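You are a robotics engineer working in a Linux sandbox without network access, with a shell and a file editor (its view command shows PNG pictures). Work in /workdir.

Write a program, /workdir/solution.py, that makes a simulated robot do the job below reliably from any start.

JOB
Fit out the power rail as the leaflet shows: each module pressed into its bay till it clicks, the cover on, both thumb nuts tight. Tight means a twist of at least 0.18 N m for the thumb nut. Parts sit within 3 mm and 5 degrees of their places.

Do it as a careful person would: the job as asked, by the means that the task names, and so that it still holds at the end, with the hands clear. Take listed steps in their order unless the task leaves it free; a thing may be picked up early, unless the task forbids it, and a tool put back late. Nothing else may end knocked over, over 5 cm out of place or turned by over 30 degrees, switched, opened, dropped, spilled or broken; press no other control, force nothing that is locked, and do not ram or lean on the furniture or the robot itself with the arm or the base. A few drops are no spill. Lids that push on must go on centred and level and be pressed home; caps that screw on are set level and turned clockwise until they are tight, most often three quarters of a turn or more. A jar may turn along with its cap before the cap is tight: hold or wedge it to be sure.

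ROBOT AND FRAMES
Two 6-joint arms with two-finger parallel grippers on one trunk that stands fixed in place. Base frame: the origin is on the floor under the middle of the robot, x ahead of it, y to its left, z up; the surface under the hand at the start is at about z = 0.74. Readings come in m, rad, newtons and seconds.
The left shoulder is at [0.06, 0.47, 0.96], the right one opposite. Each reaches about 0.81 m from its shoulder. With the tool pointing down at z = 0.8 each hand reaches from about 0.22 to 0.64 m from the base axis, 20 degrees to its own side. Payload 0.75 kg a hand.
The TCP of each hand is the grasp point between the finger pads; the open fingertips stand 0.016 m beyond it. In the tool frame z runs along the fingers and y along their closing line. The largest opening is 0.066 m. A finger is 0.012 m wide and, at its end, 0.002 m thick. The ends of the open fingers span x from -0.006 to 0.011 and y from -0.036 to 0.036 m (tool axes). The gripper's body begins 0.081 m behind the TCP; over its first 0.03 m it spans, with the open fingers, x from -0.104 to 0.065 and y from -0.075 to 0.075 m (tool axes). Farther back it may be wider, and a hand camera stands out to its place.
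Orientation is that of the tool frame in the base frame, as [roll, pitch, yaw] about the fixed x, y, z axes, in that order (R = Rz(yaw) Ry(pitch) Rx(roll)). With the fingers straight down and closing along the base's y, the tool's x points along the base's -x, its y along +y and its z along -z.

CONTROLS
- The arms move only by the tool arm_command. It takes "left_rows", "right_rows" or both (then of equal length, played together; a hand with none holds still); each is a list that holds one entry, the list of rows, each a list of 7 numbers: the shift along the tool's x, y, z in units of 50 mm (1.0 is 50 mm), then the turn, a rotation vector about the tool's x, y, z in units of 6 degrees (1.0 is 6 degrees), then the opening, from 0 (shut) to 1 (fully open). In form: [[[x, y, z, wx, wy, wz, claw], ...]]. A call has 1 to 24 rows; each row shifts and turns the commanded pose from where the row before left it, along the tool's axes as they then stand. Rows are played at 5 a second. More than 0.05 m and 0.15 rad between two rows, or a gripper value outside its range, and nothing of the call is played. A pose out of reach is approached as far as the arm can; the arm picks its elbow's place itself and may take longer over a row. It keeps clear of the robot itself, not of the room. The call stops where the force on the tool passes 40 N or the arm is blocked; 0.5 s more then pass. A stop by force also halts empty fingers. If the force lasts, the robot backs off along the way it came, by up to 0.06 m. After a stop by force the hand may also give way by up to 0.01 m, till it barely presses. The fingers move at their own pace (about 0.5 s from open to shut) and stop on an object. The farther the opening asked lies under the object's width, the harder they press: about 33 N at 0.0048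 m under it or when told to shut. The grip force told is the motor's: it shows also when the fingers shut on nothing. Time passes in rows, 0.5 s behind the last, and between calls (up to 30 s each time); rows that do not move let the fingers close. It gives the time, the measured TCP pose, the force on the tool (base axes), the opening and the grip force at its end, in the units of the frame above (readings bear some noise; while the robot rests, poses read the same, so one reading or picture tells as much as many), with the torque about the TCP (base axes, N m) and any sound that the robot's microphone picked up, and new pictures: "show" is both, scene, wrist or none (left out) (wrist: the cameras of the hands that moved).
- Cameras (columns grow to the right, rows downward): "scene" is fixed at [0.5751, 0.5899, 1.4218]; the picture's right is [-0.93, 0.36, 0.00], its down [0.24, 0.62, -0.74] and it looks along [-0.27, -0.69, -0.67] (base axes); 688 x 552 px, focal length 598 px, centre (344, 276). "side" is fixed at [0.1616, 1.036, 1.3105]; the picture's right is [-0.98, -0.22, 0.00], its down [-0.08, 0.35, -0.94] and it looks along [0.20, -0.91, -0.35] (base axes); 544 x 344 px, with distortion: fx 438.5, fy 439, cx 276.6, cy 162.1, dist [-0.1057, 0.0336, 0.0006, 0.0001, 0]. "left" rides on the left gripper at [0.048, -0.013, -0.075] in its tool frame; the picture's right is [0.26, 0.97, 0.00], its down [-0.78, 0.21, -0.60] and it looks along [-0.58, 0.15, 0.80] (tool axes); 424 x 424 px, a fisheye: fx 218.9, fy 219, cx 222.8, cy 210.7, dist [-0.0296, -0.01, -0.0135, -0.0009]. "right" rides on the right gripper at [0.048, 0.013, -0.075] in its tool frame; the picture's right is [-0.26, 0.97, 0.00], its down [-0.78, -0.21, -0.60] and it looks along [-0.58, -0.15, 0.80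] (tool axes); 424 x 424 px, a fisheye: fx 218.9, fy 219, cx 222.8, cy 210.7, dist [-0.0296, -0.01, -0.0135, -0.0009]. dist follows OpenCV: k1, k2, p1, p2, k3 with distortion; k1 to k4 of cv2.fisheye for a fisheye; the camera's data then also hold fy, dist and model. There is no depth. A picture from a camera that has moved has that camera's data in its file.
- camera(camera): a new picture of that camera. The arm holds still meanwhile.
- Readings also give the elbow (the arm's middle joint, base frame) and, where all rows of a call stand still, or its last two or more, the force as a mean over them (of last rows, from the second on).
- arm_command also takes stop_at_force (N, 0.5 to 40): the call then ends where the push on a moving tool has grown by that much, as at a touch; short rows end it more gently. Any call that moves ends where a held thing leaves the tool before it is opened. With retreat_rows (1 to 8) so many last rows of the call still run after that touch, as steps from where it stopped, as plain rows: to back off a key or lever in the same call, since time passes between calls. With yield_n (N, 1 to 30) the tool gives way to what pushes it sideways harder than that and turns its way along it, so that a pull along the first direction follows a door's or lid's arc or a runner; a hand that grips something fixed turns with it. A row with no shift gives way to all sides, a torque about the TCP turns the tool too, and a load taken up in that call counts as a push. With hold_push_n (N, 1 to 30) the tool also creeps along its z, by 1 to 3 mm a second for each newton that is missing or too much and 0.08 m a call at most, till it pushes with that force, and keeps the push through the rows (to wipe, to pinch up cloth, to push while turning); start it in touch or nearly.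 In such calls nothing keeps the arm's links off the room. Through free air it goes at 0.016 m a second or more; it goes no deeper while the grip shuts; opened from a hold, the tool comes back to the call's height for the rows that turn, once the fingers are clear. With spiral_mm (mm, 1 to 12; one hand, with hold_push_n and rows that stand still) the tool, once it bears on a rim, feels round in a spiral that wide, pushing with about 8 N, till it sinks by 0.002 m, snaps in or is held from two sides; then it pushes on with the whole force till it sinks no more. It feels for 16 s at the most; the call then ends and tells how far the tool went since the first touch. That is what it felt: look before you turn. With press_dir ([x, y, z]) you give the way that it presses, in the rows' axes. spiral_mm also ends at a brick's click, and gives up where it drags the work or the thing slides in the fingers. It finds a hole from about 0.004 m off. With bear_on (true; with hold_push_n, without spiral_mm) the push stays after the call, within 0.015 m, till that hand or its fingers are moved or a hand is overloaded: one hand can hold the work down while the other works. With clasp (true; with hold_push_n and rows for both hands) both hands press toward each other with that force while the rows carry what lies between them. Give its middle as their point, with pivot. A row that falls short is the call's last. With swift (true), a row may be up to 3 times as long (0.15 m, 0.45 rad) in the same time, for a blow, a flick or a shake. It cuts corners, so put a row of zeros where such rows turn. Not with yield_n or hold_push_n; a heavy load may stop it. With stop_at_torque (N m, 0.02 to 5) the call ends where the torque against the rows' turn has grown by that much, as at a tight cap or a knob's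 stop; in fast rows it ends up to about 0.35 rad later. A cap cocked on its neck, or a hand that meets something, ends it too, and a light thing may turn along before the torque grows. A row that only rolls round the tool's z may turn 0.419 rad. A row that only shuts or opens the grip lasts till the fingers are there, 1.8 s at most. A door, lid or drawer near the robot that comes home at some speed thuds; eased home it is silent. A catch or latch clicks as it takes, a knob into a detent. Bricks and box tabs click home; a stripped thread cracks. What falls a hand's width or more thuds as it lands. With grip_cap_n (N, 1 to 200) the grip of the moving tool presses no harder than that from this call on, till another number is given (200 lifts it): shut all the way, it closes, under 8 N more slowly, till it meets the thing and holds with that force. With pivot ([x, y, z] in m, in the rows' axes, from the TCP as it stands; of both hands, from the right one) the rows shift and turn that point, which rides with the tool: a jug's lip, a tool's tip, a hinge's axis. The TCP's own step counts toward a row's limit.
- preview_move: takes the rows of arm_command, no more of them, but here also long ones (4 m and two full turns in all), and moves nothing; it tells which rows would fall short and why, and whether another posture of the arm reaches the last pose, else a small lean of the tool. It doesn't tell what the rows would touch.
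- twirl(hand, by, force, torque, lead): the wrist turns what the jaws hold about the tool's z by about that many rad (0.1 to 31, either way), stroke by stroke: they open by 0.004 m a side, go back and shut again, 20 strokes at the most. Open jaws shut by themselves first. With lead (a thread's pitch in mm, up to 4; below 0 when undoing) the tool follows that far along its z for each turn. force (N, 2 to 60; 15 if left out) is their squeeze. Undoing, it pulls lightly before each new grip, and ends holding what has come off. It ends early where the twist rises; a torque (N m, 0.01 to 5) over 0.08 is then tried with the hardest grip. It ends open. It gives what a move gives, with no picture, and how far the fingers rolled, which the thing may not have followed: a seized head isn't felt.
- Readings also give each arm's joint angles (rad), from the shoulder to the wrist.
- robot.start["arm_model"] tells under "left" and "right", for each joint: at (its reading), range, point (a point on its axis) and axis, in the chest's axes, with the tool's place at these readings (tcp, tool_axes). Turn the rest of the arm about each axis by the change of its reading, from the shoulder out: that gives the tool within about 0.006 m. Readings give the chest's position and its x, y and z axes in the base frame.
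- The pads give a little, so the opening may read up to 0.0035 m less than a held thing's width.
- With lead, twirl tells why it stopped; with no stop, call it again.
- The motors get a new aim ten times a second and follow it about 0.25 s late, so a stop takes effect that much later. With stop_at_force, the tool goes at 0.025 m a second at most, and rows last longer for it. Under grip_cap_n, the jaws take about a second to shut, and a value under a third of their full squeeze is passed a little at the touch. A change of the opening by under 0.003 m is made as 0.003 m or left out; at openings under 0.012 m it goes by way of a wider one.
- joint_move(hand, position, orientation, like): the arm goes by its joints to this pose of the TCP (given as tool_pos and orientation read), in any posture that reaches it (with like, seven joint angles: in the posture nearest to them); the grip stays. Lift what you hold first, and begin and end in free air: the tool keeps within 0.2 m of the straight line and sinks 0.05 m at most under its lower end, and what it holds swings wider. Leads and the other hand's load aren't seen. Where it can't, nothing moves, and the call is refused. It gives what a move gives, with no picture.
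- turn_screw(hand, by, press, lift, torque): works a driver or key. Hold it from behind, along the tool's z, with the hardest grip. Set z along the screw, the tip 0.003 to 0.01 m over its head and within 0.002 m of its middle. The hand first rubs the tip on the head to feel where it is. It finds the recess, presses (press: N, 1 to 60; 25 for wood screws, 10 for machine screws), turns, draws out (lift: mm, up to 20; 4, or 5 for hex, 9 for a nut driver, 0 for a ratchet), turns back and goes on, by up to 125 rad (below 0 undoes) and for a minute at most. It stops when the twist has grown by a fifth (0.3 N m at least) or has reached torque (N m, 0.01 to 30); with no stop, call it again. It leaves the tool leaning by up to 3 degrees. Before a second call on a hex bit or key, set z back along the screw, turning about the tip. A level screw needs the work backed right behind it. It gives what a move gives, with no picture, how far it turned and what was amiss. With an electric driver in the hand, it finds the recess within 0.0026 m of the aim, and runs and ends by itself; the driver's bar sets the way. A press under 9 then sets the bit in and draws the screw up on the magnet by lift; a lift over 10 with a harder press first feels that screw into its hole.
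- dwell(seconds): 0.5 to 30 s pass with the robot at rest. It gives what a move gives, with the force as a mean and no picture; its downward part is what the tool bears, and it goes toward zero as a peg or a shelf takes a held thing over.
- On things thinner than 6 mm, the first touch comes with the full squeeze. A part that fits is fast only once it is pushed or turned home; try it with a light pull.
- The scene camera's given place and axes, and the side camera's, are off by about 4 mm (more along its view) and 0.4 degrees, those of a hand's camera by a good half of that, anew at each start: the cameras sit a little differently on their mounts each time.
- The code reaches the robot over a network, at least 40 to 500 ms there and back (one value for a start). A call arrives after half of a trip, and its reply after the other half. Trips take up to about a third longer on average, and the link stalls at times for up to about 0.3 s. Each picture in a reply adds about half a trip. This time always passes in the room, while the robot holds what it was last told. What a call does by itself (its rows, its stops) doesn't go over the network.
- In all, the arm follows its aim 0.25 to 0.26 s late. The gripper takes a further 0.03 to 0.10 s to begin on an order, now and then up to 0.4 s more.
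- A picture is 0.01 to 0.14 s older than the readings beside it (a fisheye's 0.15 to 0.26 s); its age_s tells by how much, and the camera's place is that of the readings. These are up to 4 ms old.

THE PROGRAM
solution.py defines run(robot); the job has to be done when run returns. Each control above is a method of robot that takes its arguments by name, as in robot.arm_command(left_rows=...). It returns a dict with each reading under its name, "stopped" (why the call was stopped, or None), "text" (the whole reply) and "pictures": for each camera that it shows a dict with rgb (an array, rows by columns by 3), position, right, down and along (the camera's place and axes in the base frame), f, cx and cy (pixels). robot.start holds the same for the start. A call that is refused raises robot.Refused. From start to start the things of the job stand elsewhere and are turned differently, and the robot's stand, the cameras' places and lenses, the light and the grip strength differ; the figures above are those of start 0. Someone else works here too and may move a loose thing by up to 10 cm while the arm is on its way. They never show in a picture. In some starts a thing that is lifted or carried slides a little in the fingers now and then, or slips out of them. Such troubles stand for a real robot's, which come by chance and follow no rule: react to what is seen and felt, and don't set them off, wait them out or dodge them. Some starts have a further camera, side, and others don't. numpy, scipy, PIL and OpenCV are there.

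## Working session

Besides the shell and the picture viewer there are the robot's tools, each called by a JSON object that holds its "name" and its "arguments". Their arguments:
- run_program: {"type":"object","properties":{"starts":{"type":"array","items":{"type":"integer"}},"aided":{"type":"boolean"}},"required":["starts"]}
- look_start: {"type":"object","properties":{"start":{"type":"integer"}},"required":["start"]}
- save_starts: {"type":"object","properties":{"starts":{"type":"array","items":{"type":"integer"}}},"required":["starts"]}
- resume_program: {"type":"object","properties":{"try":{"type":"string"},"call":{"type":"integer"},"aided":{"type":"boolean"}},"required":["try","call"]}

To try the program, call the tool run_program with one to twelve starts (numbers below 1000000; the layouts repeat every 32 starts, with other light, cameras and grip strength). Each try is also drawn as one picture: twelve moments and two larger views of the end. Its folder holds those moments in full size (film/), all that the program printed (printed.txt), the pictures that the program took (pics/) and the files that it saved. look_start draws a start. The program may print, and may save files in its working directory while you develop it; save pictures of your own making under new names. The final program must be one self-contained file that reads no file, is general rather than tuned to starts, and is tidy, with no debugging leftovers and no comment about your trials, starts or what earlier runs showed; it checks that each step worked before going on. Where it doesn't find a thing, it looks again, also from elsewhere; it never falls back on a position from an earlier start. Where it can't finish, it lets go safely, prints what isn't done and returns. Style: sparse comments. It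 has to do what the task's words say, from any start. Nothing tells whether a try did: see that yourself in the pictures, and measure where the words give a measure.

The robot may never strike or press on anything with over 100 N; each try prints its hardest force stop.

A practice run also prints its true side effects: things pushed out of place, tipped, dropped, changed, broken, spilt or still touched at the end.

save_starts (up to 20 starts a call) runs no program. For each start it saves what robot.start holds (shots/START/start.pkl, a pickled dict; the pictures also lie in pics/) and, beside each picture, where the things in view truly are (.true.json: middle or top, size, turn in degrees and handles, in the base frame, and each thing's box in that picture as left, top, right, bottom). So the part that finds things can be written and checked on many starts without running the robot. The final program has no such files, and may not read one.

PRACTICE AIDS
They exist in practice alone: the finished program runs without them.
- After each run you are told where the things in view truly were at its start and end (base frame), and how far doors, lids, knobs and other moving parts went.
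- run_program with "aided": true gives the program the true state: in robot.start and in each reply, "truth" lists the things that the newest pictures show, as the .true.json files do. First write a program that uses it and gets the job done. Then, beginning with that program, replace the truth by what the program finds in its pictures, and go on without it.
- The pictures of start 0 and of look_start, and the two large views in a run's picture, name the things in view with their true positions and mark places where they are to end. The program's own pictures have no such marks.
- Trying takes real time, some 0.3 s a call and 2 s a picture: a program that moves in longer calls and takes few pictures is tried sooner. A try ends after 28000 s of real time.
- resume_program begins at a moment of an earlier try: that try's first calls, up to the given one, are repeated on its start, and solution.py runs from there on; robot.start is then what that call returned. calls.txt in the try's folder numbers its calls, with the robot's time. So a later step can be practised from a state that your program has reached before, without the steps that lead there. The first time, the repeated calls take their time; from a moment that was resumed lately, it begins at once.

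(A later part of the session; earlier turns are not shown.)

```bash
cd /workdir && cat src/65_sight* src/70_bench*
```

```text
# ---------------------------------------------------------------- the loose parts

FACES = rot(np.array([0 * X, X, -X, Y, -Y, 2 * X]) * math.pi / 2)
QUARTERS = spin(Z, np.arange(4) * math.pi / 2)
HALF_TURN = pose(axes=QUARTERS[2])


class Part(Thing):
    """Width is what the jaws span, middle the point between them. Turns are those that leave its looks the same.

    Travel is how far above its home it is already guided by the rail. A fit counts from the least score on."""

    least = 0.48
    turns = np.array([0, 180]) * DEG
    doubt = leeway(3, 3)
    play = leeway((1.5, 0.5, 1.5), (0.4, 0.8, 0.4))
    slide = leeway((4, 0.5, 4), (0.4, 7, 0.4))

    def __init__(self, name, shape, width, middle):
        super().__init__(name, shape, None)
        self.width, self.middle, self.opening = width * MM, np.array(middle) * MM, (width + 11) * MM

    @property
    def centre(self):
        return apply(self.T, self.middle)

    @property
    def upright(self):
        return self.T is None or self.T[2, 2] > 0.7

    def poses(self, centres, axes):
        return pose(centres - axes @ self.middle, axes)

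    def update(self, T):
        """Takes a new pose; of those that look alike, the one nearest to the old."""
        turns = T @ pose(axes=spin(Z, self.turns))
        self.T = turns[apart(turns, self.T)[1].argmin()]

    def weigh_sides(self, picture, others):
        pass

    def at_rest(self, T):
        """A part that lies nearly flat on a face lies quite flat."""
        up = T[2, :3]
        return turned(T, T[:3, :3] @ np.cross(self.flat(up), up), apply(T, self.middle))

    def flat(self, up):
        return np.round(up) * (np.abs(up).max() > math.cos(5 * DEG))

    def squared(self, grip):
        """The jaws centre a part and set it square to themselves."""
        closing = grip[1, :3]
        grip = turned(grip, grip[:3, :3] @ np.cross(self.across(closing), closing), apply(grip, self.middle))
        return shifted(grip, -Y * apply(grip, self.middle)[1])

    def across(self, closing):
        return np.round(closing)


class SmallPart(Part):
    """Found by its tint, and may lie on any face. Reversed, it looks the same but for a mark: a rib or a boss.

    The tally is the evidence that the mark is on the side it is thought to be on."""

    tally = 0.0

    def update(self, T):
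        old = self.T
        super().update(T)
        self.tally *= apart(self.T, old)[1] < 25 * DEG

    def weigh_sides(self, picture, others):
        """Adds what a picture tells of the mark's side, and reverses the part's frame if that is the other one."""
        self.tally += self.mark(picture, self.T, others) - self.mark(picture, self.T @ self.reverse, others)
        if self.tally < 0:
            self.T, self.tally = self.T @ self.reverse, -self.tally

    def tinted(self, picture):
        return (np.log(picture.rgb + 10) @ np.float32(self.tint).T).min(-1)

    def peaks(self, pictures, board, height, terrain, others):
        """Free places at this height whose colour stands out like the part's, the clearest first."""
        cell = 4 * MM
        grid = np.stack(np.meshgrid(np.arange(-0.46, 0.46, cell), np.arange(-0.2, 0.24, cell), [0.0]), -1)[:, :, 0]
        points = apply(board, grid) * [1, 1, 0] + Z * height
        free = terrain.top(points, 0.25 * self.width) < height + 15 * MM
        size = self.width / cell
        layers = [np.full(free.shape, np.nan)]
        for picture in pictures:
            tint = sample(self.tinted(picture), picture.project(points))
            shown = picture.shows(points) & (norm(points - place(picture.T)) < 0.42)
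            for other in others:
                shown &= ~other.shape.hides(apply(inv(other.T), points), apply(inv(other.T), place(picture.T)), MM)
            if shown.any():
                tint = np.uint8(np.clip((tint - np.median(tint[shown])) * 60 + 128, 0, 255))
                around = cv2.medianBlur(np.where(shown, tint, np.uint8(128)), 2 * int(1.1 * size) + 1)
                layers.append(np.where(shown, (tint.astype(np.float32) - around) / 60, np.nan))
        response = np.nansum(np.clip(layers, -0.2, 0.7), 0) / (np.isfinite(layers).sum(0) + 0.5)
        response = cv2.GaussianBlur(np.float32(response), (0, 0), 0.25 * size)
        crest = (response >= cv2.dilate(response, np.ones((2 * int(0.5 * size) + 1,) * 2))) & (response > 0.04) & free
        return points[crest][np.argsort(-response[crest])]

    def contrast(self, pictures, T):
        """How much the part's colour stands out where it is thought to be."""
        ring = spin(Z, np.arange(16) * math.pi / 8)[..., 0] * self.width
        centre, contrasts = apply(T, self.middle), []
        for picture in pictures:
            across = np.cross(ring, unit(centre - place(picture.T)))
            inner, outer = centre + 0.35 * across, centre + 1.3 * self.width * unit(across)
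            tint = self.tinted(picture)
            inner, outer = (sample(tint, picture.project(p))[picture.shows(p)] for p in (inner, outer))
            if len(inner) > 5 and len(outer) > 3:
                contrasts.append(np.percentile(inner, 70) - np.median(outer))
        return np.median(contrasts) if contrasts else 0.0

    def locate(self, pictures, centre, others):
        """The part's pose, if its middle is within about a centimetre of the given place."""
        count, fits = 3000, []
        for faces in (FACES[:1], FACES[1:]):
            axes = rot(random.normal(size=(count, 3)) * [0.17, 0.17, 0]) @ spin(Z, random.uniform(0, 2 * math.pi, count))
            guesses = self.poses(centre + random.normal(size=(count, 3)) * 0.13 * self.width, axes @ random.choice(faces, count))
            fits.append(search(pictures, self.shape, guesses, leeway(1.5, 0.2 / self.width), others, finalists=4))
        rivals = self.poses(apply(surest(fits).T, self.middle), surest(fits).T[:3, :3] @ self.lookalikes)
        return surest(fits + [refine(pictures, self.shape, T, leeway(4, 8), others, (4, 3, 2, 1.5)) for T in rivals])

    def alike(self, T):
        """All poses in which it would do as well as in the given one."""
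        return T[..., None, :, :] @ pose(axes=spin(Z, self.free_turns))


class Module(SmallPart):
    TINTS = {"red": [(1, -1, 0)], "blue": [(-1, 0, 1)], "white": np.eye(3)}
    travel = 22 * MM
    reverse = HALF_TURN
    lookalikes = (QUARTERS[:2, None] @ FACES).reshape(-1, 3, 3).swapaxes(1, 2)
    free_turns = np.zeros(1)
    rest_turns = np.arange(0, 360, 15) * DEG
    sides = FACES[[1, 3, 4]]

    def __init__(self, colour):
        super().__init__(colour + " module", MODULES[colour], 45, (0, 0, 23))
        self.colour, self.tint = colour, self.TINTS[colour]

    def mark(self, picture, T, others):
        """Above zero where the back face shows a rib, below zero where it is plain."""
        eye = apply(inv(T), place(picture.T)) - np.array([0, 22.5, 11]) * MM
        marks = []
        for x in (0, -11 * MM, 11 * MM):
            at = T @ pose(X * x)
            edges = picture.visible(RIB, at, others)
            if len(edges) < 20 or eye[1] < 0.3 * norm(eye):
                return 0.0
            marks.append(picture.steps(*picture.trace(edges, at), edges[:, 3], 1.0)[1].mean())
        note("   rib", np.array(marks), norm(eye) * 1e3, unit(eye))  # DEV
        return np.clip((marks[0] - min(marks[1:]) - 0.21) / 0.12, -1, 2) * eye[1] / norm(eye) * (0.15 / norm(eye)) ** 2

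    def grasps(self):
        """Poses of the tool in the part's frame, and what each costs. The fingers stay above or beside the rib."""
        widest = 70 if self.upright else 180
        quarters, leans = (v.ravel() for v in np.meshgrid(range(4), np.arange(-widest, widest + 1, 10) * DEG))
        axes = tool_axes(quarters * math.pi / 2, leans)
        points = np.where((np.abs(leans) < 125 * DEG)[:, None], np.outer(35 - 3.5 * (quarters % 2), Z),
                          24 * Z - 14 * QUARTERS[quarters, :, 0] * np.sign(leans)[:, None])
        price = 0.3 * np.sin(leans) ** 2
        if not self.upright:
            ends = (spin(Z, np.arange(0, 360, 15) * DEG)[:, None] @ FACES[1:3]).reshape(-1, 3, 3)
            axes, points = np.concatenate([axes, ends]), np.concatenate([points, 23 * Z - 6 * ends[..., 2]])
            price = np.append(price, np.ones(len(ends)))
        return pose(points * MM - axes @ PAD, axes), price


class Nut(SmallPart):
    tint = [(0, 1, -1)]
    travel = 12 * MM
    reverse = pose(Z * 20 * MM, FACES[5])
    lookalikes = FACES[[0, 5]]
    turns = np.arange(0, 360, 2) * DEG
    free_turns = np.arange(0, 360, 10) * DEG
    rest_turns = np.zeros(1)
    sides = FACES[3:4]

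    def __init__(self):
        super().__init__("thumb nut", NUT, 26, (0, 0, 10))

    def mark(self, picture, T, others):
        """Above zero where the underside shows a boss, below zero where it is plain."""
        eye = apply(inv(T), place(picture.T))
        edges = picture.visible(BOSS, T, others)
        if len(edges) < 20 or -eye[2] < 0.35 * norm(eye):
            return 0.0
        seen = picture.steps(*picture.trace(edges, T), edges[:, 3], 1.5)[1].mean()
        note("   boss", seen, norm(eye) * 1e3, unit(eye))  # DEV
        return np.clip((seen - 0.55) / 0.15, -1, 1) * (0.15 / norm(eye)) ** 2 * (norm(eye) < 0.22)

    def flat(self, up):
        return unit(up * [1, 1, 0]) if abs(up[2]) < 0.15 else np.round(up) * (abs(up[2]) > math.cos(9 * DEG))

    def across(self, closing):
        return unit(closing * [1, 1, 0])

    def grasps(self):
        leans = np.arange(-172.5, 181, 7.5) * DEG
        axes = tool_axes(0 * leans, leans)
        return pose(np.outer(8.4 + 2.2 * np.cos(leans), Z * MM) - axes @ NIP, axes), 0.3 * np.sin(leans) ** 2 + 0.4 * (leans > 40 * DEG)


class Cover(Part):
    """It is held by an end piece, with one finger in the outer window."""

    least = 0.55
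    travel = 6 * MM
    doubt = leeway((3, 3, 2), (0.6, 0.6, 1.2))
    play = leeway((1.5, 0.8, 1.5), (0.8, 1.5, 0.6))
    slide = leeway((4, 1, 4), (2, 7, 2))

    def __init__(self):
        super().__init__("cover", COVER, 45.35, (-119.3, 0, 4))

    def flat(self, up):
        return Z * (up[2] > math.cos(1.2 * DEG))

    def peaks(self, pictures, board, height, terrain, others):
        """It is large enough to be looked for from the board's middle."""
        return [place(board) * [1, 1, 0] + Z * height]

    def contrast(self, pictures, T):
        return 1.0

    def locate(self, pictures, centre, others):
        """The cover's pose, if it lies roughly along the rail within about a decimetre of the given place."""
        guesses = nudged(pose(centre, QUARTERS[3]), random.normal(size=(40000, 6)) * leeway((60, 80, 8), (3, 3, 12)))
        return search(pictures, self.shape, guesses, leeway(3, 1.2), others, (6, 4, 3, 2))

    def grasps(self):
        leans = np.tile(np.arange(0, 51, 5), 2) * DEG
        headings = np.repeat([90, -90], len(leans) // 2) * DEG
        axes = tool_axes(headings, leans)
        across = np.sin(headings) * (4.5 * np.tan(leans) - 5.25 * np.cos(leans))
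        return pose(self.middle * X + (np.outer(across, Y) + 1.5 * Z) * MM - axes @ HEEL, axes), leans ** 2


# ---------------------------------------------------------------- the bench

class Bench:
    """The two arms and what they know of the table."""

    # Views of an arm's half of the board: how far out and back, then distance, heading and lean.
    ROUND = ((0.08, 0.03, 0.2, 0, 35), (0.22, 0.03, 0.25, -70, 20), (0.25, -0.05, 0.25, -20, 0), (0.25, 0.06, 0.25, 35, 25))

    def __init__(self, robot):
        self.arms = [Arm(robot, side) for side in ("left", "right")]
        self.rail = self.leaflet = self.board = None
        self.cover, self.parts = Cover(), []
        self.setbacks = 0

    def whim(self, size=None):
        """Noise that grows with the setbacks of a step, so that the same choice is not made over and over."""
        return random.normal(size=size) * 0.3 * np.clip(self.setbacks - 1, 0, 3)

    def things(self, *without):
        held = [arm.load for arm in self.arms]
        return [thing for thing in (self.rail, self.cover, self.leaflet, *self.parts)
                if thing.T is not None and thing not in without and thing not in held]

    def terrain(self, *without):
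        along = [-0.33, 0.33] + [apply(inv(self.board), part.centre)[0] for part in self.parts if part.T is not None]
        return Terrain(self.board, self.leaflet.T, self.things(*without), (min(along) - 0.055, max(along) + 0.055))

    def move_rail(self, T):
        self.rail.T = level(T)
        for thing in (self.cover, *self.parts):
            if thing.seat is not None:
                thing.T = self.rail.T @ thing.seat

    def travel(self, arm, goal):
        """Goes to a pose over everything, as low as is safe. An empty hand allows for parts that have been moved."""
        terrain, here, goal = self.terrain(), arm.T, arm.within_reach(goal)
        if not arm.load and apart(here, goal)[0] > 0.06:
            terrain.height = np.maximum(terrain.height, np.float32(BOARD_TOP + MODULE_TOP * MM))
        gap = max(arm.gap, arm.claw * WIDEST)
        for lift in np.arange(0, 0.3, 0.012):
            height = min(here[2, 3], goal[2, 3]) + lift
            up, over = (arm.within_reach(shifted(T, Z * max(height - T[2, 3], 0))) for T in (here, goal))
            path = arm.sweep(up, over)
            check = np.concatenate([[up], path, nudged(path[:-1], offset(path[1:], path[:-1]) / 2)])
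            clear = terrain.clears(check, gap, 12 * MM, 12 * MM).all()
            if clear and arm.load:
                corners = apply(check @ arm.grip, np.vstack(arm.load.shape.solids()))
                clear = terrain.headroom(corners, 20 * MM).min() > 14 * MM
            if clear:
                break
        else:
            raise Trouble(f"the {arm.side} hand has no clear way")
        rise = [*arm.line(here, up, 25 * MM), up] if apart(here, up)[0] > MM else []
        sink = [over, *arm.line(over, goal, 18 * MM)] if apart(over, goal)[0] > MM else []
        if not arm.follow([*rise, *path, *sink]) or apart(arm.T, goal)[0] > 25 * MM:
            raise Trouble(f"the {arm.side} hand was stopped on its way")

    def park(self, arm):
        rest = pose([0.30, 0.40 * arm.outward, 0.97], tool_axes(0, 0))
        if apart(arm.T, rest)[0] > 0.03:
            self.travel(arm, rest)

    def take_turn(self, arm):
        """Gets the other arm out of the way."""
        self.park(self.other(arm))

    def other(self, arm):
        return self.arms[arm is self.arms[0]]

    def nearest_arm(self, point):
        return min(self.arms, key=lambda arm: norm(point - arm.chain.shoulder))

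    def view(self, arm, target, distance, heading, lean, without=()):
        """A picture of the target from about this distance and way, or None where the hand cannot get there."""
        headings, leans, distances = np.meshgrid(np.arange(-180, 180, 10) * DEG, np.arange(-20, 66, 7.5) * DEG,
                                                 distance * np.array([1, 1.25, 1.6]))
        headings, leans, distances = headings.ravel(), leans.ravel(), distances.ravel()
        axes = tool_axes(headings, leans)
        eyes = target - axes @ unit(Z - 0.12 * X) * distances[:, None]
        tools = pose(eyes - axes @ place(arm.mount), axes)
        terrain = self.terrain()
        cost = (0.3 * arm.strain(tools) + 1 - np.cos(headings - heading - self.whim()) + 2 * (leans - lean) ** 2
                + 0.5 * (distances / distance - 1))
        cost[~terrain.clears(tools, WIDEST, 12 * MM, 15 * MM)] = np.inf
        cost[~self.terrain(*without).open_between(eyes, target, 15 * MM)] = np.inf
        if not np.isfinite(cost.min()):
            return None
        self.take_turn(arm)
        self.travel(arm, tools[cost.argmin()])
        return arm.shoot()

    def round_views(self):
        return [(arm, apply(self.board, [-arm.outward * out, back, 0.05]), distance, arm.outward * heading * DEG, lean * DEG)
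                for arm in self.arms[::-1] for out, back, distance, heading, lean in self.ROUND]

    # ------------------------------------------------------------ the first look round

    def first_sight(self, arm):
        """Finds the kit in a picture, with the arm's errors still unknown."""
        for y, lean in ((0.17, 30), (0.2, 42), (0.14, 18)):
            arm.follow(arm.sweep(arm.T, pose([0.36, y * arm.outward, 0.99], tool_axes(0, lean * DEG))))
            picture = arm.shoot()
            count = 30000
            kits = pose(random.normal(size=(count, 3)) * [0.06, 0.075, 0.003] + [0.56, -0.03, BOARD_TOP],
                        spin(Z, random.normal(size=count) * 0.06 - math.pi / 2))
            if self.rail:
                kits = nudged(self.rail.T, random.normal(size=(count, 6)) * [0.02, 0.02, 0.003, 0, 0, 0.03])
            tools = arm.chain.forward(picture.angles + random.normal(size=(count, 6)) * [0.6, 0.6, 1, 2.5, 2, 2.5] * DEG)
            fit = search([picture], KIT, picture.tool @ inv(tools) @ kits, leeway(3, 1), spreads=(6, 4, 3, 2), finalists=10)
            if fit.score > 0.45 and fit.count > 200:
                return picture, fit
        raise Trouble("the rail is not in sight")

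    def calibrate(self, sights):
        """Finds the joints' errors and the kit's place that explain all sights of the kit."""
        arm, picture, fit = sights[0]
        kit = shifted(level(fit.T), Z * (BOARD_TOP - fit.T[2, 3]))
        slack = np.concatenate([[0.1, 0.1, 2 * MM, 0.002, 0.002, 0.3]] + [leeway(1e3 * 2.5 * DEG, 2.5)] * 2)
        weights = []
        for _, picture, fit in sights:
            spread = np.linalg.inv(fit.info + 1e-3 * np.eye(6)) + np.diag(leeway(0.7, 0.2) ** 2)
            weights.append(np.linalg.cholesky(np.linalg.inv(spread)).T)

        def misfit(x):
            errors = dict(zip(self.arms, x[6:].reshape(2, 6)))
            rows = [x / slack]
            for (arm, picture, fit), weight in zip(sights, weights):
                camera = arm.chain.forward(picture.angles + errors[arm]) @ arm.mount
                rows.append(weight @ offset(picture.T @ inv(camera) @ nudged(kit, x[:6]), fit.T))
            return np.concatenate(rows)

        x = least_squares(misfit, np.zeros(18), x_scale=slack, loss="soft_l1", f_scale=2).x
        for arm, errors in zip(self.arms, x[6:].reshape(2, 6)):
            arm.errors = errors
        kit = nudged(kit, x[:6])
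        self.rail, self.board = Thing("rail", RAIL, kit), kit @ pose(BOARD_AT)
        self.cover.T = kit @ pose(COVER_AT)

    def find_leaflet(self, sights):
        """Where it is not seen, it is taken to stand right behind the board."""
        for _, picture, fit in sights:
            picture.T, fit.T = self.rail.T @ inv(fit.T) @ picture.T, self.rail.T
        count = 4000
        guesses = self.board @ pose(random.uniform(-1, 1, (count, 3)) * [0.13, 0.06, 0] + [0, 0.17, -0.002],
                                    spin(Z, random.uniform(-0.25, 0.25, count)))
        fit = search([sight[1] for sight in sights[:2]], LEAFLET, guesses, leeway((5, 5, 1), (0.5, 0.2, 1)))
        self.leaflet = Thing("leaflet", LEAFLET, fit.T if fit.score > 0.3 else self.board @ pose(0.115 * Y))

    def survey(self):
        sights = []
        for arm in self.arms:
            arm.open(WIDEST)
            arm.find_mount()
        for arm in self.arms:
            sights.append((arm, *self.first_sight(arm)))
            self.calibrate(sights)
        self.find_leaflet(sights)
        for arm, *way in self.round_views():
            picture = self.view(arm, *way, [self.rail])
            fit = picture and self.find_kit(picture, 2.0 / sum(sight[0] is arm for sight in sights))
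            note("kit", arm.side, fit and fit.score, fit and fit.count)  # DEV
            if fit and fit.score > 0.5:
                sights.append((arm, picture, fit))
                self.calibrate(sights)
        self.find_leaflet(sights)
        pictures = [picture for _, picture, _ in sights]
        self.parts = [*(Module(colour) for colour in sorted(ORDER)), Nut(), Nut()]
        for part in self.parts:
            self.discover(part, pictures)

    def find_kit(self, picture, doubt):
        """Fits the kit to a picture from a camera that may be so many degrees off."""
        errors = nudged(picture.tool, random.normal(size=(3000, 6)) * leeway(1.5 * doubt, doubt))
        return search([picture], KIT, errors @ inv(picture.tool) @ self.rail.T, leeway(1.5, 0.6), finalists=4)

    def discover(self, part, pictures, heights=(0.0,), refuted=()):
        """Looks for a part anywhere in the pictures but at the refuted places. Tells whether it was found."""
        others, terrain, found = self.things(part), self.terrain(part), []
        taken = [*refuted, *(other.centre for other in others if other in self.parts)]
        for height in heights:
            for centre in part.peaks(pictures, self.board, BOARD_TOP + part.middle[2] + height, terrain, others)[:4]:
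                near = sorted((p for p in pictures if p.shows(centre)), key=lambda p: norm(place(p.T) - centre))[:3]
                if not near:
                    continue
                fit = part.locate(near, centre, others)
                contrast = part.contrast(near, fit.T)
                note(part.name, "candidate", centre * 1e3, len(near), fit.score, fit.count, contrast, show(fit.T, part))  # DEV
                centre = apply(fit.T, part.middle)
                free = terrain.headroom(centre[None], 0) > -12 * MM and all(norm(centre - at) > 15 * MM for at in taken)
                if free and (fit.score > 0.33 and contrast > 0.08 or fit.score > 0.6 and contrast > -0.15):
                    found.append((fit.score + 0.4 * min(contrast, 0.9), fit.T))
                    if found[-1][0] > 0.75:
                        break
            if found:
                part.T, part.tally = max(found, key=lambda pair: pair[0])[1], 0.0
                for picture in pictures:
                    part.weigh_sides(picture, others)
                return True
        return False
```

```bash
cd /workdir && cat src/75_plan* src/80_handle*
```

```text
# ---------------------------------------------------------------- choosing grasps

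def bother(arm, terrain, tools, gap):
    """What it costs to have the hand at each pose; infinite where it cannot be there."""
    cost = np.full(tools.shape[:-2], np.inf)
    fine = (tools[..., 2, 2] < -0.25) & (np.abs(tools[..., 2, 1]) < 0.45) & (norm(arm.chain.wrist(tools)) < arm.STRETCH)
    cost[fine] = arm.strain(tools[fine]) + 3 * tools[fine][:, 2, 1] ** 2
    for aside, above, penalty in ((0, 0, np.inf), (4 * MM, MM, 0.8), (10 * MM, MM, 0.2)):
        fine = np.isfinite(cost)
        cost[fine] += np.where(terrain.clears(tools[fine], gap, aside, above), 0, penalty)
    return cost


class Plan:
    """The cheapest way for a part to its goal. It may be put down and taken anew, also by the other hand."""

    REGRASP = 3.0

    def __init__(self, bench, part, goal):
        self.bench, self.part, self.goals = bench, part, part.alike(goal)
        self.terrain = bench.terrain(part)
        self.grasps, self.price = part.grasps()
        self.rests, self.groups, self.risk = self.resting_poses()
        arrive = np.array([self.arrival(arm, self.grasps).min(0) for arm in bench.arms])
        self.holding, self.lying = arrive, np.full(len(self.risk), np.inf)
        if len(self.rests):
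            costs = np.array([self.access(arm, self.rests, self.grasps) for arm in bench.arms])
            costs = np.minimum.reduceat(costs, np.unique(self.groups, return_index=True)[1], 1)
            for _ in range(4):
                self.lying = (costs + (self.holding + self.price)[:, None]).min((0, 2)) + self.risk + self.REGRASP
                self.holding = np.minimum(arrive, (costs + self.lying[:, None]).min(1))
            self.holding = np.minimum(self.holding, np.where(self.grasps[:, 2, 2] < -0.3, self.lying.min() + 5, np.inf))

    def resting_poses(self):
        """Poses on free, flat spots, in groups that look alike, and how risky each group is."""
        part, board, terrain = self.part, self.bench.board, self.terrain
        spots = apply(board, [[x * MM, y * MM, 0] for x in range(-260, 261, 40) for y in (-141, -65, -35, 1, 35, 65)])
        spots[:, 2] = terrain.top(spots, -0.55 * part.width)
        ways = [(axes, 0.0) for axes in board[:3, :3] @ spin(Z, part.rest_turns)]
        if not part.upright:
            ways += [(yaw @ face, 1.0) for yaw in board[:3, :3] @ spin(Z, np.arange(0, 360, 30) * DEG) for face in part.sides]
        rests, groups, risks = [], [], []
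        for axes, way_risk in ways:
            outline = part.shape.edges[:, 0] @ axes.T
            poses = part.poses(spots * [1, 1, 0], axes)
            poses[:, 2, 3] = spots[:, 2] - outline[:, 2].min()
            tight, near = (terrain.top(place(poses)[:, None] + outline, margin).max(1) > spots[:, 2] + MM
                           for margin in (4 * MM, 14 * MM))
            risk = way_risk + 0.5 * near + 0.3 * (spots[:, 2] < BOARD_TOP - 5 * MM)
            for k in np.flatnonzero(~tight & (np.abs(spots[:, 2] - BOARD_TOP + 5 * MM) < 10 * MM)):
                variants = part.alike(poses[k])[::18 if way_risk else 1]
                rests += list(variants)
                groups += [len(risks)] * len(variants)
                risks.append(risk[k])
        return np.array(rests), np.array(groups), np.array(risks)

    def access(self, arm, poses, tools):
        return bother(arm, self.terrain, poses[:, None] @ tools, self.part.opening)

    def arrival(self, arm, tools):
        """The hand has to stay above the part's underside: flatter grips are poor at guiding it."""
        flat = apply(tools, np.vstack(BODY))[..., 2].min(-1) < 5 * MM
        return np.where(flat, np.inf, bother(arm, self.terrain, self.goals[:, None] @ tools, self.part.width + 2 * MM))

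    def first_grasp(self):
        """The cost from where the part lies, the arm that is to take it there and its tool's pose."""
        poses = self.part.alike(self.part.T)
        sunk = np.clip(-self.terrain.headroom(apply(self.part.T, self.part.shape.edges[:, 0]), -6 * MM), 0, 5 * MM)
        costs = np.array([self.access(arm, shifted(poses, Z * sunk), self.grasps) for arm in self.bench.arms])
        costs += (self.holding + self.price)[:, None] + np.abs(self.bench.whim((len(costs), 1, len(self.grasps))))
        hand, variant, grasp = np.unravel_index(costs.argmin(), costs.shape)
        self.part.T = poses[variant]
        note("plan", self.part.name, self.bench.arms[hand].side, costs.min(), "lean", 180 - tilt(self.grasps[grasp]) / DEG, "closing", self.grasps[grasp][:3, 1], "rests", len(self.rests))  # DEV
        return costs.min(), self.bench.arms[hand], self.part.T @ self.grasps[grasp]

    def best_rest(self, arm):
        """The cost by way of the best spot to put the held part down, its pose there and the tool's.

        A part that is held too flat for any spot is set down tilted, and rights itself."""
        grip = arm.grip
        for extra in range(4):
            access = self.access(arm, self.rests, inv(grip)[None])[:, 0]
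            costs = access + np.minimum(self.lying, 100 + self.risk)[self.groups] + extra
            if np.isfinite(costs).any():
                return costs.min(), self.rests[costs.argmin()], self.rests[costs.argmin()] @ inv(grip)
            grip = turned(grip, 0.25 * np.cross(Z, grip[:3, 2]), apply(grip, self.part.middle))
        return np.inf, None, None

    def arrives(self, arm):
        """Whether the held part should go straight to its goal."""
        cost = self.arrival(arm, inv(arm.grip)[None]).min()
        note("next", cost, self.best_rest(arm)[0])  # DEV
        return cost < self.best_rest(arm)[0]


# ---------------------------------------------------------------- handling parts

class Handler(Bench):
    """Takes parts, carries them and puts them down."""

    def find(self, part):
        if part.T is None or not self.look_closely(part):
            self.seek(part)

    def look_closely(self, part):
        """Finds the part's pose, and the side of its rib, from near by. Tells whether it is about where it was."""
        arm = self.nearest_arm(part.centre)
        toward = part.centre - arm.chain.shoulder
        if isinstance(part, Module):
            toward = part.T[:3, 1] * np.sign(part.T[:3, 1] @ toward)
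        picture = self.view(arm, part.centre, 0.135 + 0.4 * part.width, math.atan2(toward[1], toward[0]), 30 * DEG, [part])
        return picture is None or self.sight(part, picture, isinstance(part, SmallPart))

    def sight(self, part, picture, afresh=False):
        """Takes the part's pose from a picture. Tells whether it is there."""
        others = self.things(part)
        fit = refit(picture, part.shape, part.T, part.doubt, others)
        if isinstance(part, SmallPart) and (afresh or fit.score < 0.55):
            fit = surest([fit, part.locate([picture], part.centre, others)])
        contrast = part.contrast([picture], fit.T)
        note("sight", part.name, fit.score, fit.count, "contrast", contrast, show(fit.T, part), "moved", (apply(fit.T, part.middle) - part.centre) * 1e3)  # DEV
        keep(picture, part, fit, others, "sight")  # DEV
        if fit.score < part.least + 0.07 * (contrast < 0.03):
            return False
        part.update(part.at_rest(fit.T))
        part.weigh_sides(picture, others)
        note("   tally", getattr(part, "tally", 0), show(part.T, part))  # DEV
        return True

    def seek(self, part):
        """Looks for a part round the place where it was, then all over the board."""
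        note("SEEK", part.name)  # DEV
        views, pictures, refuted = self.round_views(), [], []
        if part.T is not None:
            target = place(part.T) * [1, 1, 0] + Z * (BOARD_TOP + 0.04)
            arm = self.nearest_arm(target)
            views.sort(key=lambda view: view[0] is not arm)
            views = [(arm, target, 0.24, arm.outward * heading * DEG, 15 * DEG) for heading in (-20, -90, 40)] + views
        part.T = part.seat = None
        for view in views:
            picture = self.view(*view, [self.rail])
            if picture is None:
                continue
            pictures.append(picture)
            if self.discover(part, pictures, np.array([0, RIM, BLOCK + COVER_TOP]) * MM, refuted):
                centre = part.centre
                if self.look_closely(part):
                    return
                refuted.append(centre)
                part.T = None
        raise Trouble(f"the {part.name} is not in sight")

    def pick(self, arm, part, tool):
        """Tells whether the part was taken; if not, it lies otherwise than was thought."""
        self.take_turn(arm)
        arm.open(part.opening)
        planned = part.T
        closing = tool[:3, 1]
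        back = unit(Z - closing * closing[2])
        self.travel(arm, shifted(tool, back * (0.45 * part.width + 22 * MM)))
        if not self.sight(part, arm.shoot()):
            self.seek(part)
            return False
        distance, angle = apart(part.T, planned)
        tool = part.T @ inv(planned) @ tool
        if distance > 8 * MM or angle > 10 * DEG or norm(arm.chain.wrist(tool)) > arm.STRETCH:
            return False
        arm.go(shifted(tool, back * (0.45 * part.width + 10 * MM)))
        if not arm.go(tool, 8 * MM):
            raise Trouble(f"the {arm.side} hand met something at the {part.name}")
        arm.settle(tool, MM, 2)
        note("at grasp", offset(arm.T, tool) * U, arm.force)  # DEV
        arm.open(0)
        note("gap", arm.gap * 1e3, offset(arm.T, tool) * U, arm.force)  # DEV
        if abs(arm.gap - part.width + 1.3 * MM) > 2.2 * MM:
            arm.open(part.opening)
            arm.go(shifted(tool, back * 40 * MM))
            return False
        arm.load, arm.grip = part, part.squared(inv(arm.T) @ part.T)
        arm.go(shifted(arm.T, Z * 30 * MM))
        self.check_grip(arm, arm.shoot())
        return True

    def check_grip(self, arm, picture):
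        """Finds how the part sits in the fingers."""
        part, view, grip = arm.load, picture.taken_from(arm.mount), arm.load.squared(arm.grip)
        others = [Thing("", thing.shape, inv(picture.tool) @ thing.T) for thing in self.things()]
        fit = refit(view, part.shape, grip, part.play, others)
        slid = refit(view, part.shape, grip, part.slide, others)
        note("grip", fit.score, slid.score, fit.count, offset(fit.T, arm.grip) * U, offset(slid.T, fit.T) * U, "gap", arm.gap * 1e3)  # DEV
        fit = slid if slid.score > fit.score + 0.06 else fit
        keep(picture, part, Fit(picture.tool @ fit.T, fit.score), self.things(), "grip")  # DEV
        if fit.score < 0.4:
            raise Trouble(f"the {part.name} is not in the hand")
        part.T = picture.tool @ fit.T
        part.weigh_sides(picture, ())
        arm.grip = inv(picture.tool) @ part.T

    def lift(self, arm, height):
        """Tells whether the hand came up; if not, what it holds is fast."""
        below = arm.T
        arm.go(shifted(below, Z * height), height / 5, free=False)
        note("   lift", offset(arm.T, below) * U, arm.force)  # DEV
        return arm.T[2, 3] > below[2, 3] + 0.3 * height

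    def let_go(self, arm, gap):
        part = arm.load
        part.T, arm.load = arm.T @ arm.grip, None
        arm.follow(arm.T, free=False, rest=0)
        arm.open(gap)
        arm.go(shifted(arm.T, Z * 35 * MM))

    def put_down(self, arm, T, tool):
        part = arm.load
        if T is None:
            raise Trouble(f"there is no spot for the {part.name}")
        self.travel(arm, shifted(tool, Z * 10 * MM))
        arm.go(shifted(tool, -Z * 1.5 * MM), 4 * MM, free=False)
        note("put down", show(T, part), offset(arm.T, tool) * U, arm.force)  # DEV
        self.let_go(arm, part.opening)
        part.T = T

    def fingertips_on(self, point, gap, headings):
        """The arm, its pose and its fingertip's corner that suit best to press on a point."""
        headings, leans = (v.ravel() for v in np.meshgrid(headings, np.arange(-45, 70, 5) * DEG))
        axes = self.rail.T[:3, :3] @ tool_axes(headings, leans)
        corners = TIP + np.outer(np.sign(leans), X * 5.25 * MM)
        tools = pose(point - (axes @ corners[..., None])[..., 0], axes)
        terrain = self.terrain()
        costs = np.array([bother(arm, terrain, shifted(tools, Z * 4 * MM), gap) + leans ** 2 + 0.2 * (leans < 0)
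                          + 10 * np.maximum(arm.angles(tools)[:, 1] - 1.0, 0) + 0.3 * (norm(place(arm.T) - point) > 0.15)
                          for arm in self.arms])
        if not np.isfinite(costs.min()):
            raise Trouble("no hand can press there")
        hand, best = np.unravel_index(costs.argmin(), costs.shape)
        note("fingertips", self.arms[hand].side, costs.min(), headings[best] / DEG, leans[best] / DEG)  # DEV
        return self.arms[hand], tools[best], corners[best]

    def drag(self, part):
        """Draws a part that no hand can take a little way into the open, with the fingertips on its top."""
        column = part.centre + np.outer(np.arange(40) * MM, Z)
        top = column[part.shape.hides(apply(inv(part.T), column), apply(inv(part.T), part.centre + Z), 0).sum()]
        arm, tool, corner = self.fingertips_on(top, 0.0, np.arange(0, 180, 10) * DEG)
        ways = spin(Z, np.arange(12) * math.pi / 6)[..., 0] * 35 * MM
        around = self.terrain(part).top(apply(part.T, part.shape.edges[:, 0]) + ways[:, None], 12 * MM)
        crowded = (around > BOARD_TOP + 5 * MM).mean(1)
        way = ways[np.argmin(5 * crowded + norm(top + ways - arm.chain.shoulder) / 0.07 + self.whim(len(ways)))]
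        note("DRAG", part.name, top * 1e3, way * 1e3, crowded)  # DEV
        self.take_turn(arm)
        arm.open(0)
        self.travel(arm, shifted(tool, Z * 10 * MM))
        pressed = shifted(tool, -Z * 2 * MM)
        arm.bear([*arm.line(arm.T, pressed, 3 * MM), *arm.line(pressed, shifted(pressed, way), 3 * MM)], -3 * Z, corner)
        note("   dragged", offset(arm.T, tool) * U, arm.force)  # DEV
        part.T = shifted(part.T, (place(arm.T) - place(tool)) * [1, 1, 0])
        arm.go(shifted(arm.T, Z * 30 * MM), 6 * MM, free=False)
        arm.open(part.opening)
        self.find(part)

    def take(self, part, goal):
        """Takes the part as the best plan for its goal has it. Returns the arm and the plan."""
        for _ in range(4):
            plan = Plan(self, part, goal)
            cost, arm, tool = plan.first_grasp()
            if not np.isfinite(plan.holding).any():
                raise Trouble(f"no hand can bring the {part.name} to its place")
            if not np.isfinite(cost):
                self.drag(part)
            elif self.pick(arm, part, tool):
                return arm, plan
            self.setbacks += 1
        raise Trouble(f"the {part.name} cannot be taken")

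    def fetch(self, part, goal):
        """Takes the part till it is held in a way that suits its goal. Returns the arm."""
        for _ in range(6):
            arm, plan = self.take(part, goal)
            if plan.arrives(arm):
                return arm
            self.put_down(arm, *plan.best_rest(arm)[1:])
        raise Trouble(f"the {part.name} cannot be taken in the right way")

    def put_aside(self, arm):
        """Puts the held part on a free spot, the cover back on its bars."""
        part, held = arm.load, arm.T @ arm.grip
        if part is self.cover:
            rests = self.board @ pose(COVER_AT - BOARD_AT, QUARTERS[::2])
            rest = rests[apart(rests, held)[1].argmin()]
            self.put_down(arm, rest, rest @ inv(arm.grip))
        else:
            part.T = held
            self.put_down(arm, *Plan(self, part, self.rail.T @ pose(Z * STUD_TOP * MM)).best_rest(arm)[1:])
```

```bash
cd /workdir && cat src/85_job* src/87_cover*
```

```text
# ---------------------------------------------------------------- the job

class Fitter(Handler):
    def find_rail(self, picture, arm=None):
        """The rail's pose as this picture shows it."""
        others = self.things(self.rail)
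        if arm and arm.load:
            others.append(Thing("", arm.load.shape, picture.tool @ arm.grip))
        fit = refit(picture, self.rail.shape, self.rail.T, leeway(2.5, (0.3, 0.3, 0.8)), others)
        note("rail", fit.score, fit.count, offset(fit.T, self.rail.T) * U)  # DEV
        keep(picture, self.rail, fit, others, "rail")  # DEV
        if fit.score < 0.45:
            raise Trouble("the rail is not where it was")
        self.move_rail(fit.T)
        return fit.T

    def look_at_rail(self):
        """Finds the rail from a distance, also where it has been moved."""
        target = place(self.rail.T) + Z * RIM * MM
        nearest = self.nearest_arm(target)
        for arm in (nearest, self.other(nearest)):
            picture = self.view(arm, target, 0.22, 0, 30 * DEG, self.things())
            if picture is None:
                continue
            others = self.things(self.rail)
            fit = refit(picture, self.rail.shape, self.rail.T, leeway(4, (0.5, 0.5, 1.5)), others)
            if fit.score < 0.7:
                guesses = nudged(self.rail.T, random.normal(size=(30000, 6)) * leeway((45, 45, 2), (0.3, 0.3, 10)))
                fit = surest([fit, search([picture], self.rail.shape, guesses, leeway(3, 1), others, (6, 4, 3, 2))])
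            note("rail from afar", fit.score, fit.count, offset(fit.T, self.rail.T) * U)  # DEV
            keep(picture, self.rail, fit, others, "rail")  # DEV
            if fit.score > 0.45:
                self.move_rail(fit.T)
                return
        raise Trouble("the rail is not in sight")

    def measure(self, arm):
        """The rail's pose and the held part's place in the hand, from one picture."""
        picture = arm.shoot()
        self.check_grip(arm, picture)
        return self.find_rail(picture, arm)

    def part_for(self, name, home):
        """The nearest part of that name that is not fitted elsewhere."""
        free = [part for part in self.parts if part.name == name and (part.seat is None or apart(part.seat, home)[0] < 0.04)]
        return min(free, key=lambda part: np.inf if part.T is None else apart(part.T, self.rail.T @ home)[0])

    def sits(self, part, home):
        """Finds the part and tells whether it already sits over its home."""
        self.find(part)
        found = inv(self.rail.T) @ part.T
        miss = place(found) - place(home)
        guided = norm(miss[:2]) < 0.25 * part.width and miss[2] < part.travel * (1 if tilt(found) < 10 * DEG else 0.6)
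        part.seat = shifted(home, Z * max(miss[2], 0)) if guided else None
        return guided

    # ------------------------------------------------------------ a rail that stands too far off

    def awkwardness(self, rails):
        """The strain at the worst bay, for each pose of the rail."""
        grasps, price = Module("white").grasps()
        usual = (grasps[:, 2, 2] < -0.45) & (grasps[:, 2, 0] < 0.01)
        tools = rails[:, None, None] @ pose((np.outer(BAYS, X) + Z * RIM) * MM)[:, None] @ grasps[usual]
        return np.min([arm.strain(tools) + price[usual] for arm in self.arms], (0, 3)).max(1)

    def walk_rail(self, stud, goal):
        """Takes the rail by a stud and swings that end over to its goal."""
        here, there = (apply(T, np.array([stud, 0, STUD_TOP - 6]) * MM) for T in (self.rail.T, goal))
        move, gap = (there - here) * [1, 1, 0], 30 * MM
        if norm(move) < 7 * MM:
            return
        headings, leans = (v.ravel() * DEG for v in np.meshgrid(np.arange(-90, 91, 10), np.arange(0, 61, 5)))
        axes = tool_axes(headings, leans)
        tools, terrain = pose(here - axes @ NIP, axes), self.terrain()
        costs = np.array([bother(arm, terrain, tools, gap) + bother(arm, self.terrain(self.rail), shifted(tools, move), gap)
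                          + 0.3 * leans ** 2 for arm in self.arms])
        if not np.isfinite(costs.min()):
            return
        hand, best = np.unravel_index(costs.argmin(), costs.shape)
        arm, on_rail = self.arms[hand], inv(self.rail.T) @ tools[best]
        note("walk", arm.side, costs.min(), headings[best] / DEG, leans[best] / DEG, move * 1e3)  # DEV
        self.take_turn(arm)
        arm.open(gap)
        self.travel(arm, shifted(tools[best], Z * 25 * MM))
        tool = self.find_rail(arm.shoot()) @ on_rail
        arm.go(tool, 6 * MM)
        arm.settle(tool, MM, 2)
        arm.open(0)
        note("   gap", arm.gap * 1e3, offset(arm.T, tool) * U, arm.force)  # DEV
        if arm.gap > 2 * MM:
            began, aim = place(arm.T), shifted(tool, move + Z * 3 * MM)
            for _ in range(3):
                arm.go(aim, 4 * MM, free=False)
                note("   moved", offset(arm.T, tool) * U, arm.force)  # DEV
                short = (began + move - place(arm.T)) * [1, 1, 0]
                if norm(short) < 3 * MM:
                    break
                aim = shifted(aim, short * min(0.9, 12 * MM / norm(short)))
            move = (place(arm.T) - began) * [1, 1, 0]
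            swing = np.cross(self.rail.T[:3, 0], move) / (2.15 * stud * MM)
            self.move_rail(shifted(turned(self.rail.T, swing, here), move))
        arm.follow(arm.T, free=False, rest=0)
        arm.open(gap)
        arm.go(shifted(arm.T, Z * 30 * MM))
        self.look_at_rail()

    def bring_rail_near(self):
        """Where a bay is at the end of the arms' reach, moves the rail a few centimetres on its board."""
        if self.awkwardness(self.rail.T[None])[0] < 0.8:
            return
        along, back, yaw = (v.ravel() for v in np.meshgrid(range(-20, 21, 10), range(-40, 1, 8), range(-10, 11, 2)))
        shifts = np.stack([along, back, 0 * yaw], 1) * MM
        rails = self.board @ pose(shifts - BOARD_AT, spin(Z, yaw * DEG))
        footprint = np.array(list(itertools.product(np.linspace(-142, 142, 30), (-29, 0, 29), [3]))) * MM
        free = (self.terrain(self.rail).headroom(apply(rails, footprint), 12 * MM) > 0) & (norm(shifts) < 39 * MM)
        costs = np.where(free, self.awkwardness(rails) + 2 * norm(shifts) + 0.02 * np.abs(yaw), np.inf)
        note("rail goal", costs.min(), shifts[costs.argmin()] * 1e3, yaw[costs.argmin()])  # DEV
        if np.isfinite(costs.min()):
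            for stud in 2 * sorted(STUDS, key=lambda stud: stud * yaw[costs.argmin()]):
                self.walk_rail(stud, rails[costs.argmin()])

    # ------------------------------------------------------------ the modules

    def slot_in(self, arm, mouth):
        """Dips the module's near front corner into the bay and slides it into the bay's corner, where the rest follows."""
        lead, centre = np.array([-arm.outward, -1.0, 0.0]), place(arm.grip)
        # About the closing line the module gives way in the fingers, which adds to the slant.
        axis = np.cross(Z, lead) * (4.0 - np.abs(arm.grip[1, :3]))

        def tool(forward, height, slant, twist=0.0):
            slanted = turned(np.eye(4), (axis * slant + Z * twist) * DEG, lead * 22.5 * MM)
            return mouth @ shifted(slanted, (lead * forward + Z * height) * MM) @ inv(arm.grip)

        def depth():
            return -(inv(mouth) @ arm.T @ arm.grip)[2, 3]

        arm.go(tool(-2.2, 3, 1), 5 * MM)
        arm.settle(tool(-2.2, 3, 1), MM, 2)
        note("   start", offset(arm.T, tool(-2.2, 3, 1)) * U)  # DEV
        for marks in ([(-2.2, -3, 1), (1.6, -4.5, 1), (1.0, -7, 0.8)], [(1.5, -7, 0.8, 1.5), (1.5, -7, 0.8, -1.5), (1.0, -7, 0.8)]):
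            marks = [arm.T] + [tool(*mark) for mark in marks]
            path = np.concatenate([arm.line(a, b, 1.5 * MM) for a, b in zip(marks, marks[1:])])
            arm.bear(path, np.outer(np.minimum(np.arange(len(path)) / 3, 2.5), -Z), centre)
            note("   step", offset(inv(mouth) @ arm.T @ arm.grip, np.eye(4)) * U, arm.force)  # DEV
            if depth() > 2.5 * MM:
                break
        arm.bear(arm.line(arm.T, tool(0, -min(9, depth() / MM + 5), 0), 1.5 * MM), -3 * Z, centre)
        note("   level", offset(inv(mouth) @ arm.T @ arm.grip, np.eye(4)) * U, arm.force)  # DEV
        if 2.5 * MM < depth() < 7 * MM:
            arm.bear(arm.line(arm.T, tool(0, -9, 0), 1.5 * MM), -6 * Z, centre)
        note("   end", offset(inv(mouth) @ arm.T @ arm.grip, np.eye(4)) * U, arm.force)  # DEV
        if depth() < 4 * MM:
            return False
        self.check_grip(arm, arm.shoot())
        corners = apply(inv(mouth) @ arm.T @ arm.grip, arm.load.shape.solids()[0][::2])
        note("   corners", corners[:, 2] * 1e3)  # DEV
        return corners[:, 2].max() < -3 * MM

    def insert(self, part, bay):
        """Leaves the module standing in its bay."""
        mouth = pose(np.array([bay, 0, RIM]) * MM)
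        arm = self.fetch(part, self.rail.T @ mouth)
        self.travel(arm, self.rail.T @ shifted(mouth, Z * 10 * MM) @ inv(arm.grip))
        for _ in range(4 if part.tally > 0.2 else 2):
            rail = self.measure(arm)
            distance, angle = apart(rail @ mouth, arm.T @ arm.grip)
            if distance > 25 * MM or angle > 20 * DEG:
                raise Trouble(f"the {part.name} is not held as it was")
            if self.slot_in(arm, rail @ mouth):
                self.let_go(arm, part.width + 4 * MM)
                part.seat = shifted(mouth, -Z * 10 * MM)
                part.T = self.rail.T @ part.seat
                return
            arm.go(shifted(arm.T, Z * (rail[2, 3] + (RIM + 8) * MM - (arm.T @ arm.grip)[2, 3])), 3 * MM, free=False)
            arm.go(rail @ shifted(mouth, Z * 8 * MM) @ inv(arm.grip), 3 * MM)
        part.tally = -0.3
        raise Trouble(f"the {part.name} does not go into its bay")

    def height_in_bay(self, arm, part):
        """How far the module stands above its bay's floor."""
        picture = arm.shoot()
        rail = self.find_rail(picture)
        home = pose(place(part.seat) * [1, 0, 0] + Z * FLOOR * MM)
        fit = refit(picture, part.shape, rail @ shifted(home, Z * 6 * MM), leeway((0.8, 0.8, 8), (1.2, 1.2, 0.6)), self.things(part))
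        miss = offset(inv(rail) @ fit.T, home)
        note("in bay", fit.score, fit.count, miss * U)  # DEV
        keep(picture, part, fit, self.things(part), "bay")  # DEV
        if fit.score < 0.4:
            raise Trouble(f"the {part.name} is not in its bay")
        part.seat = shifted(home, Z * max(miss[2], 0))
        part.T = self.rail.T @ part.seat
        return miss[2]

    def press_home(self, part):
        """Tells whether the module is seen to be home or is heard to click."""
        gap = 28 * MM if part.colour == "red" else 0.0
        headings = np.arange(70, 111, 10) if part.colour == "red" else np.arange(0, 180, 10)
        top = Z * MODULE_TOP * MM
        arm, tool, corner = self.fingertips_on(apply(part.T, top), gap, headings * DEG)
        on_top = inv(part.T) @ tool
        self.take_turn(arm)
        self.travel(arm, shifted(tool, Z * 12 * MM))
        height = self.height_in_bay(arm, part)
        if height < 0.5 * LATCH * MM:
            return True
        arm.open(gap)
        above, latch = (shifted(part.T @ on_top, Z * z) for z in (4 * MM, min(LATCH * MM - height, 0)))
        arm.go(above, 5 * MM)
        arm.settle(above, MM, 2)
        arm.bear(arm.line(above, latch, 2 * MM), -3 * Z, corner)
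        outward = unit((place(latch) - arm.chain.shoulder) * [1, 1, 0])
        force = 8.0
        for sway in (0, 0, 0, 0, 0, 0, 5, -5, 0):
            force += min(7, 34 - arm.force[2])
            finished = arm.bear(shifted(latch, Z * (arm.T[2, 3] - latch[2, 3])), sway * outward - force * Z, corner, rest=2)
            note("push", force, sway, offset(arm.T, latch) * U, arm.force, arm.force @ outward)  # DEV
            clicked = "snap" in arm.heard
            if clicked or not finished or arm.T[2, 3] < latch[2, 3] - 7.5 * MM:
                break
        arm.go(shifted(arm.T, Z * 18 * MM), 6 * MM, free=False)
        arm.open(28 * MM)
        return clicked

    def fit_module(self, colour, bay):
        home = pose(np.array([bay, 0, FLOOR]) * MM)
        part = self.part_for(colour + " module", home)
        self.bring_rail_near()
        if not self.sits(part, home):
            self.insert(part, bay)
        if not any(self.press_home(part) for _ in range(3)):
            raise Trouble(f"the {part.name} does not click home")
        self.rail.shape = self.rail.shape.joined((part.shape, place(home) + Z * MM))
        self.parts.remove(part)

    # ------------------------------------------------------------ the cover

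    def take_cover(self):
        cover = self.cover
        tools, price = cover.grasps()
        for _ in range(4):
            terrain, choices = self.terrain(), []
            for arm, end, turn in itertools.product(self.arms, (np.eye(4), HALF_TURN), (np.eye(4), HALF_TURN)):
                goal = self.rail.T @ shifted(turn, Z * STUD_TOP * MM)
                cost = (bother(arm, terrain, shifted(cover.T @ end @ tools, Z * 3 * MM), cover.opening) + price
                        + bother(arm, terrain, goal @ tools, cover.width + 4 * MM) + 3 * apart(cover.T @ end, goal)[1])
                choices.append((cost.min(), arm, cover.T @ end, tools[cost.argmin()], turn))
            cost, arm, cover.T, tool, turn = min(choices, key=lambda choice: choice[0])
            note("cover plan", arm.side, cost, 180 - tilt(tool) / DEG)  # DEV
            if not np.isfinite(cost):
                cover.T = min((cover.T, cover.T @ HALF_TURN), key=lambda T: apply(T, cover.middle)[0] + 0.1 * self.whim())
                self.drag(cover)
            elif self.pick(arm, cover, cover.T @ tool):
                return arm, turn
            self.setbacks += 1
        raise Trouble("the cover cannot be taken")

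    def thread_cover(self, arm, turn):
        """Lowers the held end over its stud, then swings the far end to and fro till it sinks over the other."""
        holes = np.outer(STUDS, X * MM)
        rail, near = self.measure(arm) @ turn, apply(arm.grip, holes[0])

        def tool(height, far, yaw=0.0, aside=0.0):
            slope = (height - far) / (STUDS[1] - STUDS[0])
            cover = shifted(turned(np.eye(4), Y * slope + Z * yaw * DEG, holes[0]), (Z * height + aside) * MM)
            return rail @ cover @ inv(arm.grip)

        def heights():
            return apply(inv(rail) @ arm.T @ arm.grip, holes)[:, 2] / MM

        def bear(marks, force):
            marks = [arm.T] + marks
            arm.bear(np.concatenate([arm.line(a, b, 1.5 * MM) for a, b in zip(marks, marks[1:])]), -force * Z, near)
            note("   cover", (apply(inv(rail) @ arm.T @ arm.grip, holes) - holes) * 1e3, arm.force)  # DEV

        aside = np.zeros(3)
        for wanted in (0 * X, 0 * X, *(1.3 * QUARTERS[..., 1])):
            aside = aside + wanted
            arm.go(tool(STUD_TOP + 3, STUD_TOP + 10, 0, aside), 4 * MM)
            arm.settle(tool(STUD_TOP + 3, STUD_TOP + 10, 0, aside), MM, 1)
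            note("   start", (apply(inv(rail) @ arm.T @ arm.grip, holes) - holes) * 1e3, arm.force)  # DEV
            bear([tool(STUD_TOP - 4, STUD_TOP + 5, 0, aside)], 0.5)
            if heights()[0] < STUD_TOP - 2.5:
                break
            aside = aside - (apply(inv(rail) @ arm.T @ arm.grip, holes[0]) - holes[0]) / MM * [1, 1, 0]
        else:
            return False
        low = STUD_TOP - 6
        for sweep in (0.8, 1.6):
            bear([tool(low, STUD_TOP + 2 - k, sweep * math.sin(k * math.pi / 4) * min(1, 2.5 - k / 4)) for k in range(9)], 1.0)
            self.check_grip(arm, arm.shoot())
            note("   heights", heights())  # DEV
            if heights()[1] < STUD_TOP - 3:
                return True
        return False

    def put_cover_on(self):
        arm, turn = self.take_cover()
        for _ in range(4):
            self.travel(arm, self.rail.T @ shifted(turn, Z * (STUD_TOP + 35) * MM) @ inv(arm.grip))
            if self.thread_cover(arm, turn):
                self.let_go(arm, self.cover.width + 5 * MM)
                self.cover.seat = pose(Z * BLOCK * MM)
                self.move_rail(self.rail.T)
                return
            arm.go(shifted(arm.T, Z * 20 * MM), 4 * MM, free=False)
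        raise Trouble("the cover does not go over the studs")

    def cover_ends(self):
        """How far the cover's holes are from their places on the rail."""
        picture = self.view(self.nearest_arm(self.cover.centre), place(self.cover.T), 0.18, 0, 40 * DEG, self.things())
        if picture is None:
            raise Trouble("the cover cannot be seen")
        home, holes = self.find_rail(picture) @ pose(Z * BLOCK * MM), np.outer(STUDS, X * MM)
        others = self.things(self.cover)
        fit = refit(picture, COVER, shifted(home, Z * 3 * MM), leeway((2, 2, 5), (2, 1, 0.6)), others)
        keep(picture, self.cover, fit, others, "seat")  # DEV
        ends = apply(inv(home) @ fit.T, holes) - holes
        note("cover seat", fit.score, fit.count, ends * 1e3)  # DEV
        if fit.score < self.cover.least:
            raise Trouble("the cover is not on the rail")
        self.cover.T = fit.T
        return ends

    def fit_cover(self):
        cover = self.cover
        if not self.sits(cover, pose(Z * BLOCK * MM)):
            self.put_cover_on()
        for _ in range(3):
            heights = self.cover_ends()[:, 2]
            if heights.max() < 3.5 * MM:
                self.rail.shape, cover.T, cover.seat = CLOSED, None, None
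                return
            point = apply(cover.T, np.array([0.86 * STUDS[heights.argmax()], 0, COVER_TOP]) * MM)
            arm, tool, corner = self.fingertips_on(point, 0.0, np.arange(70, 111, 10) * DEG)
            self.take_turn(arm)
            arm.open(0)
            self.travel(arm, shifted(tool, Z * 10 * MM))
            arm.bear(arm.line(arm.T, shifted(tool, -Z * 5 * MM), 3 * MM), -5 * Z, corner)
            arm.go(shifted(tool, Z * 25 * MM), 6 * MM, free=False)
            arm.open(cover.opening)
        raise Trouble("the cover does not go right down")
```

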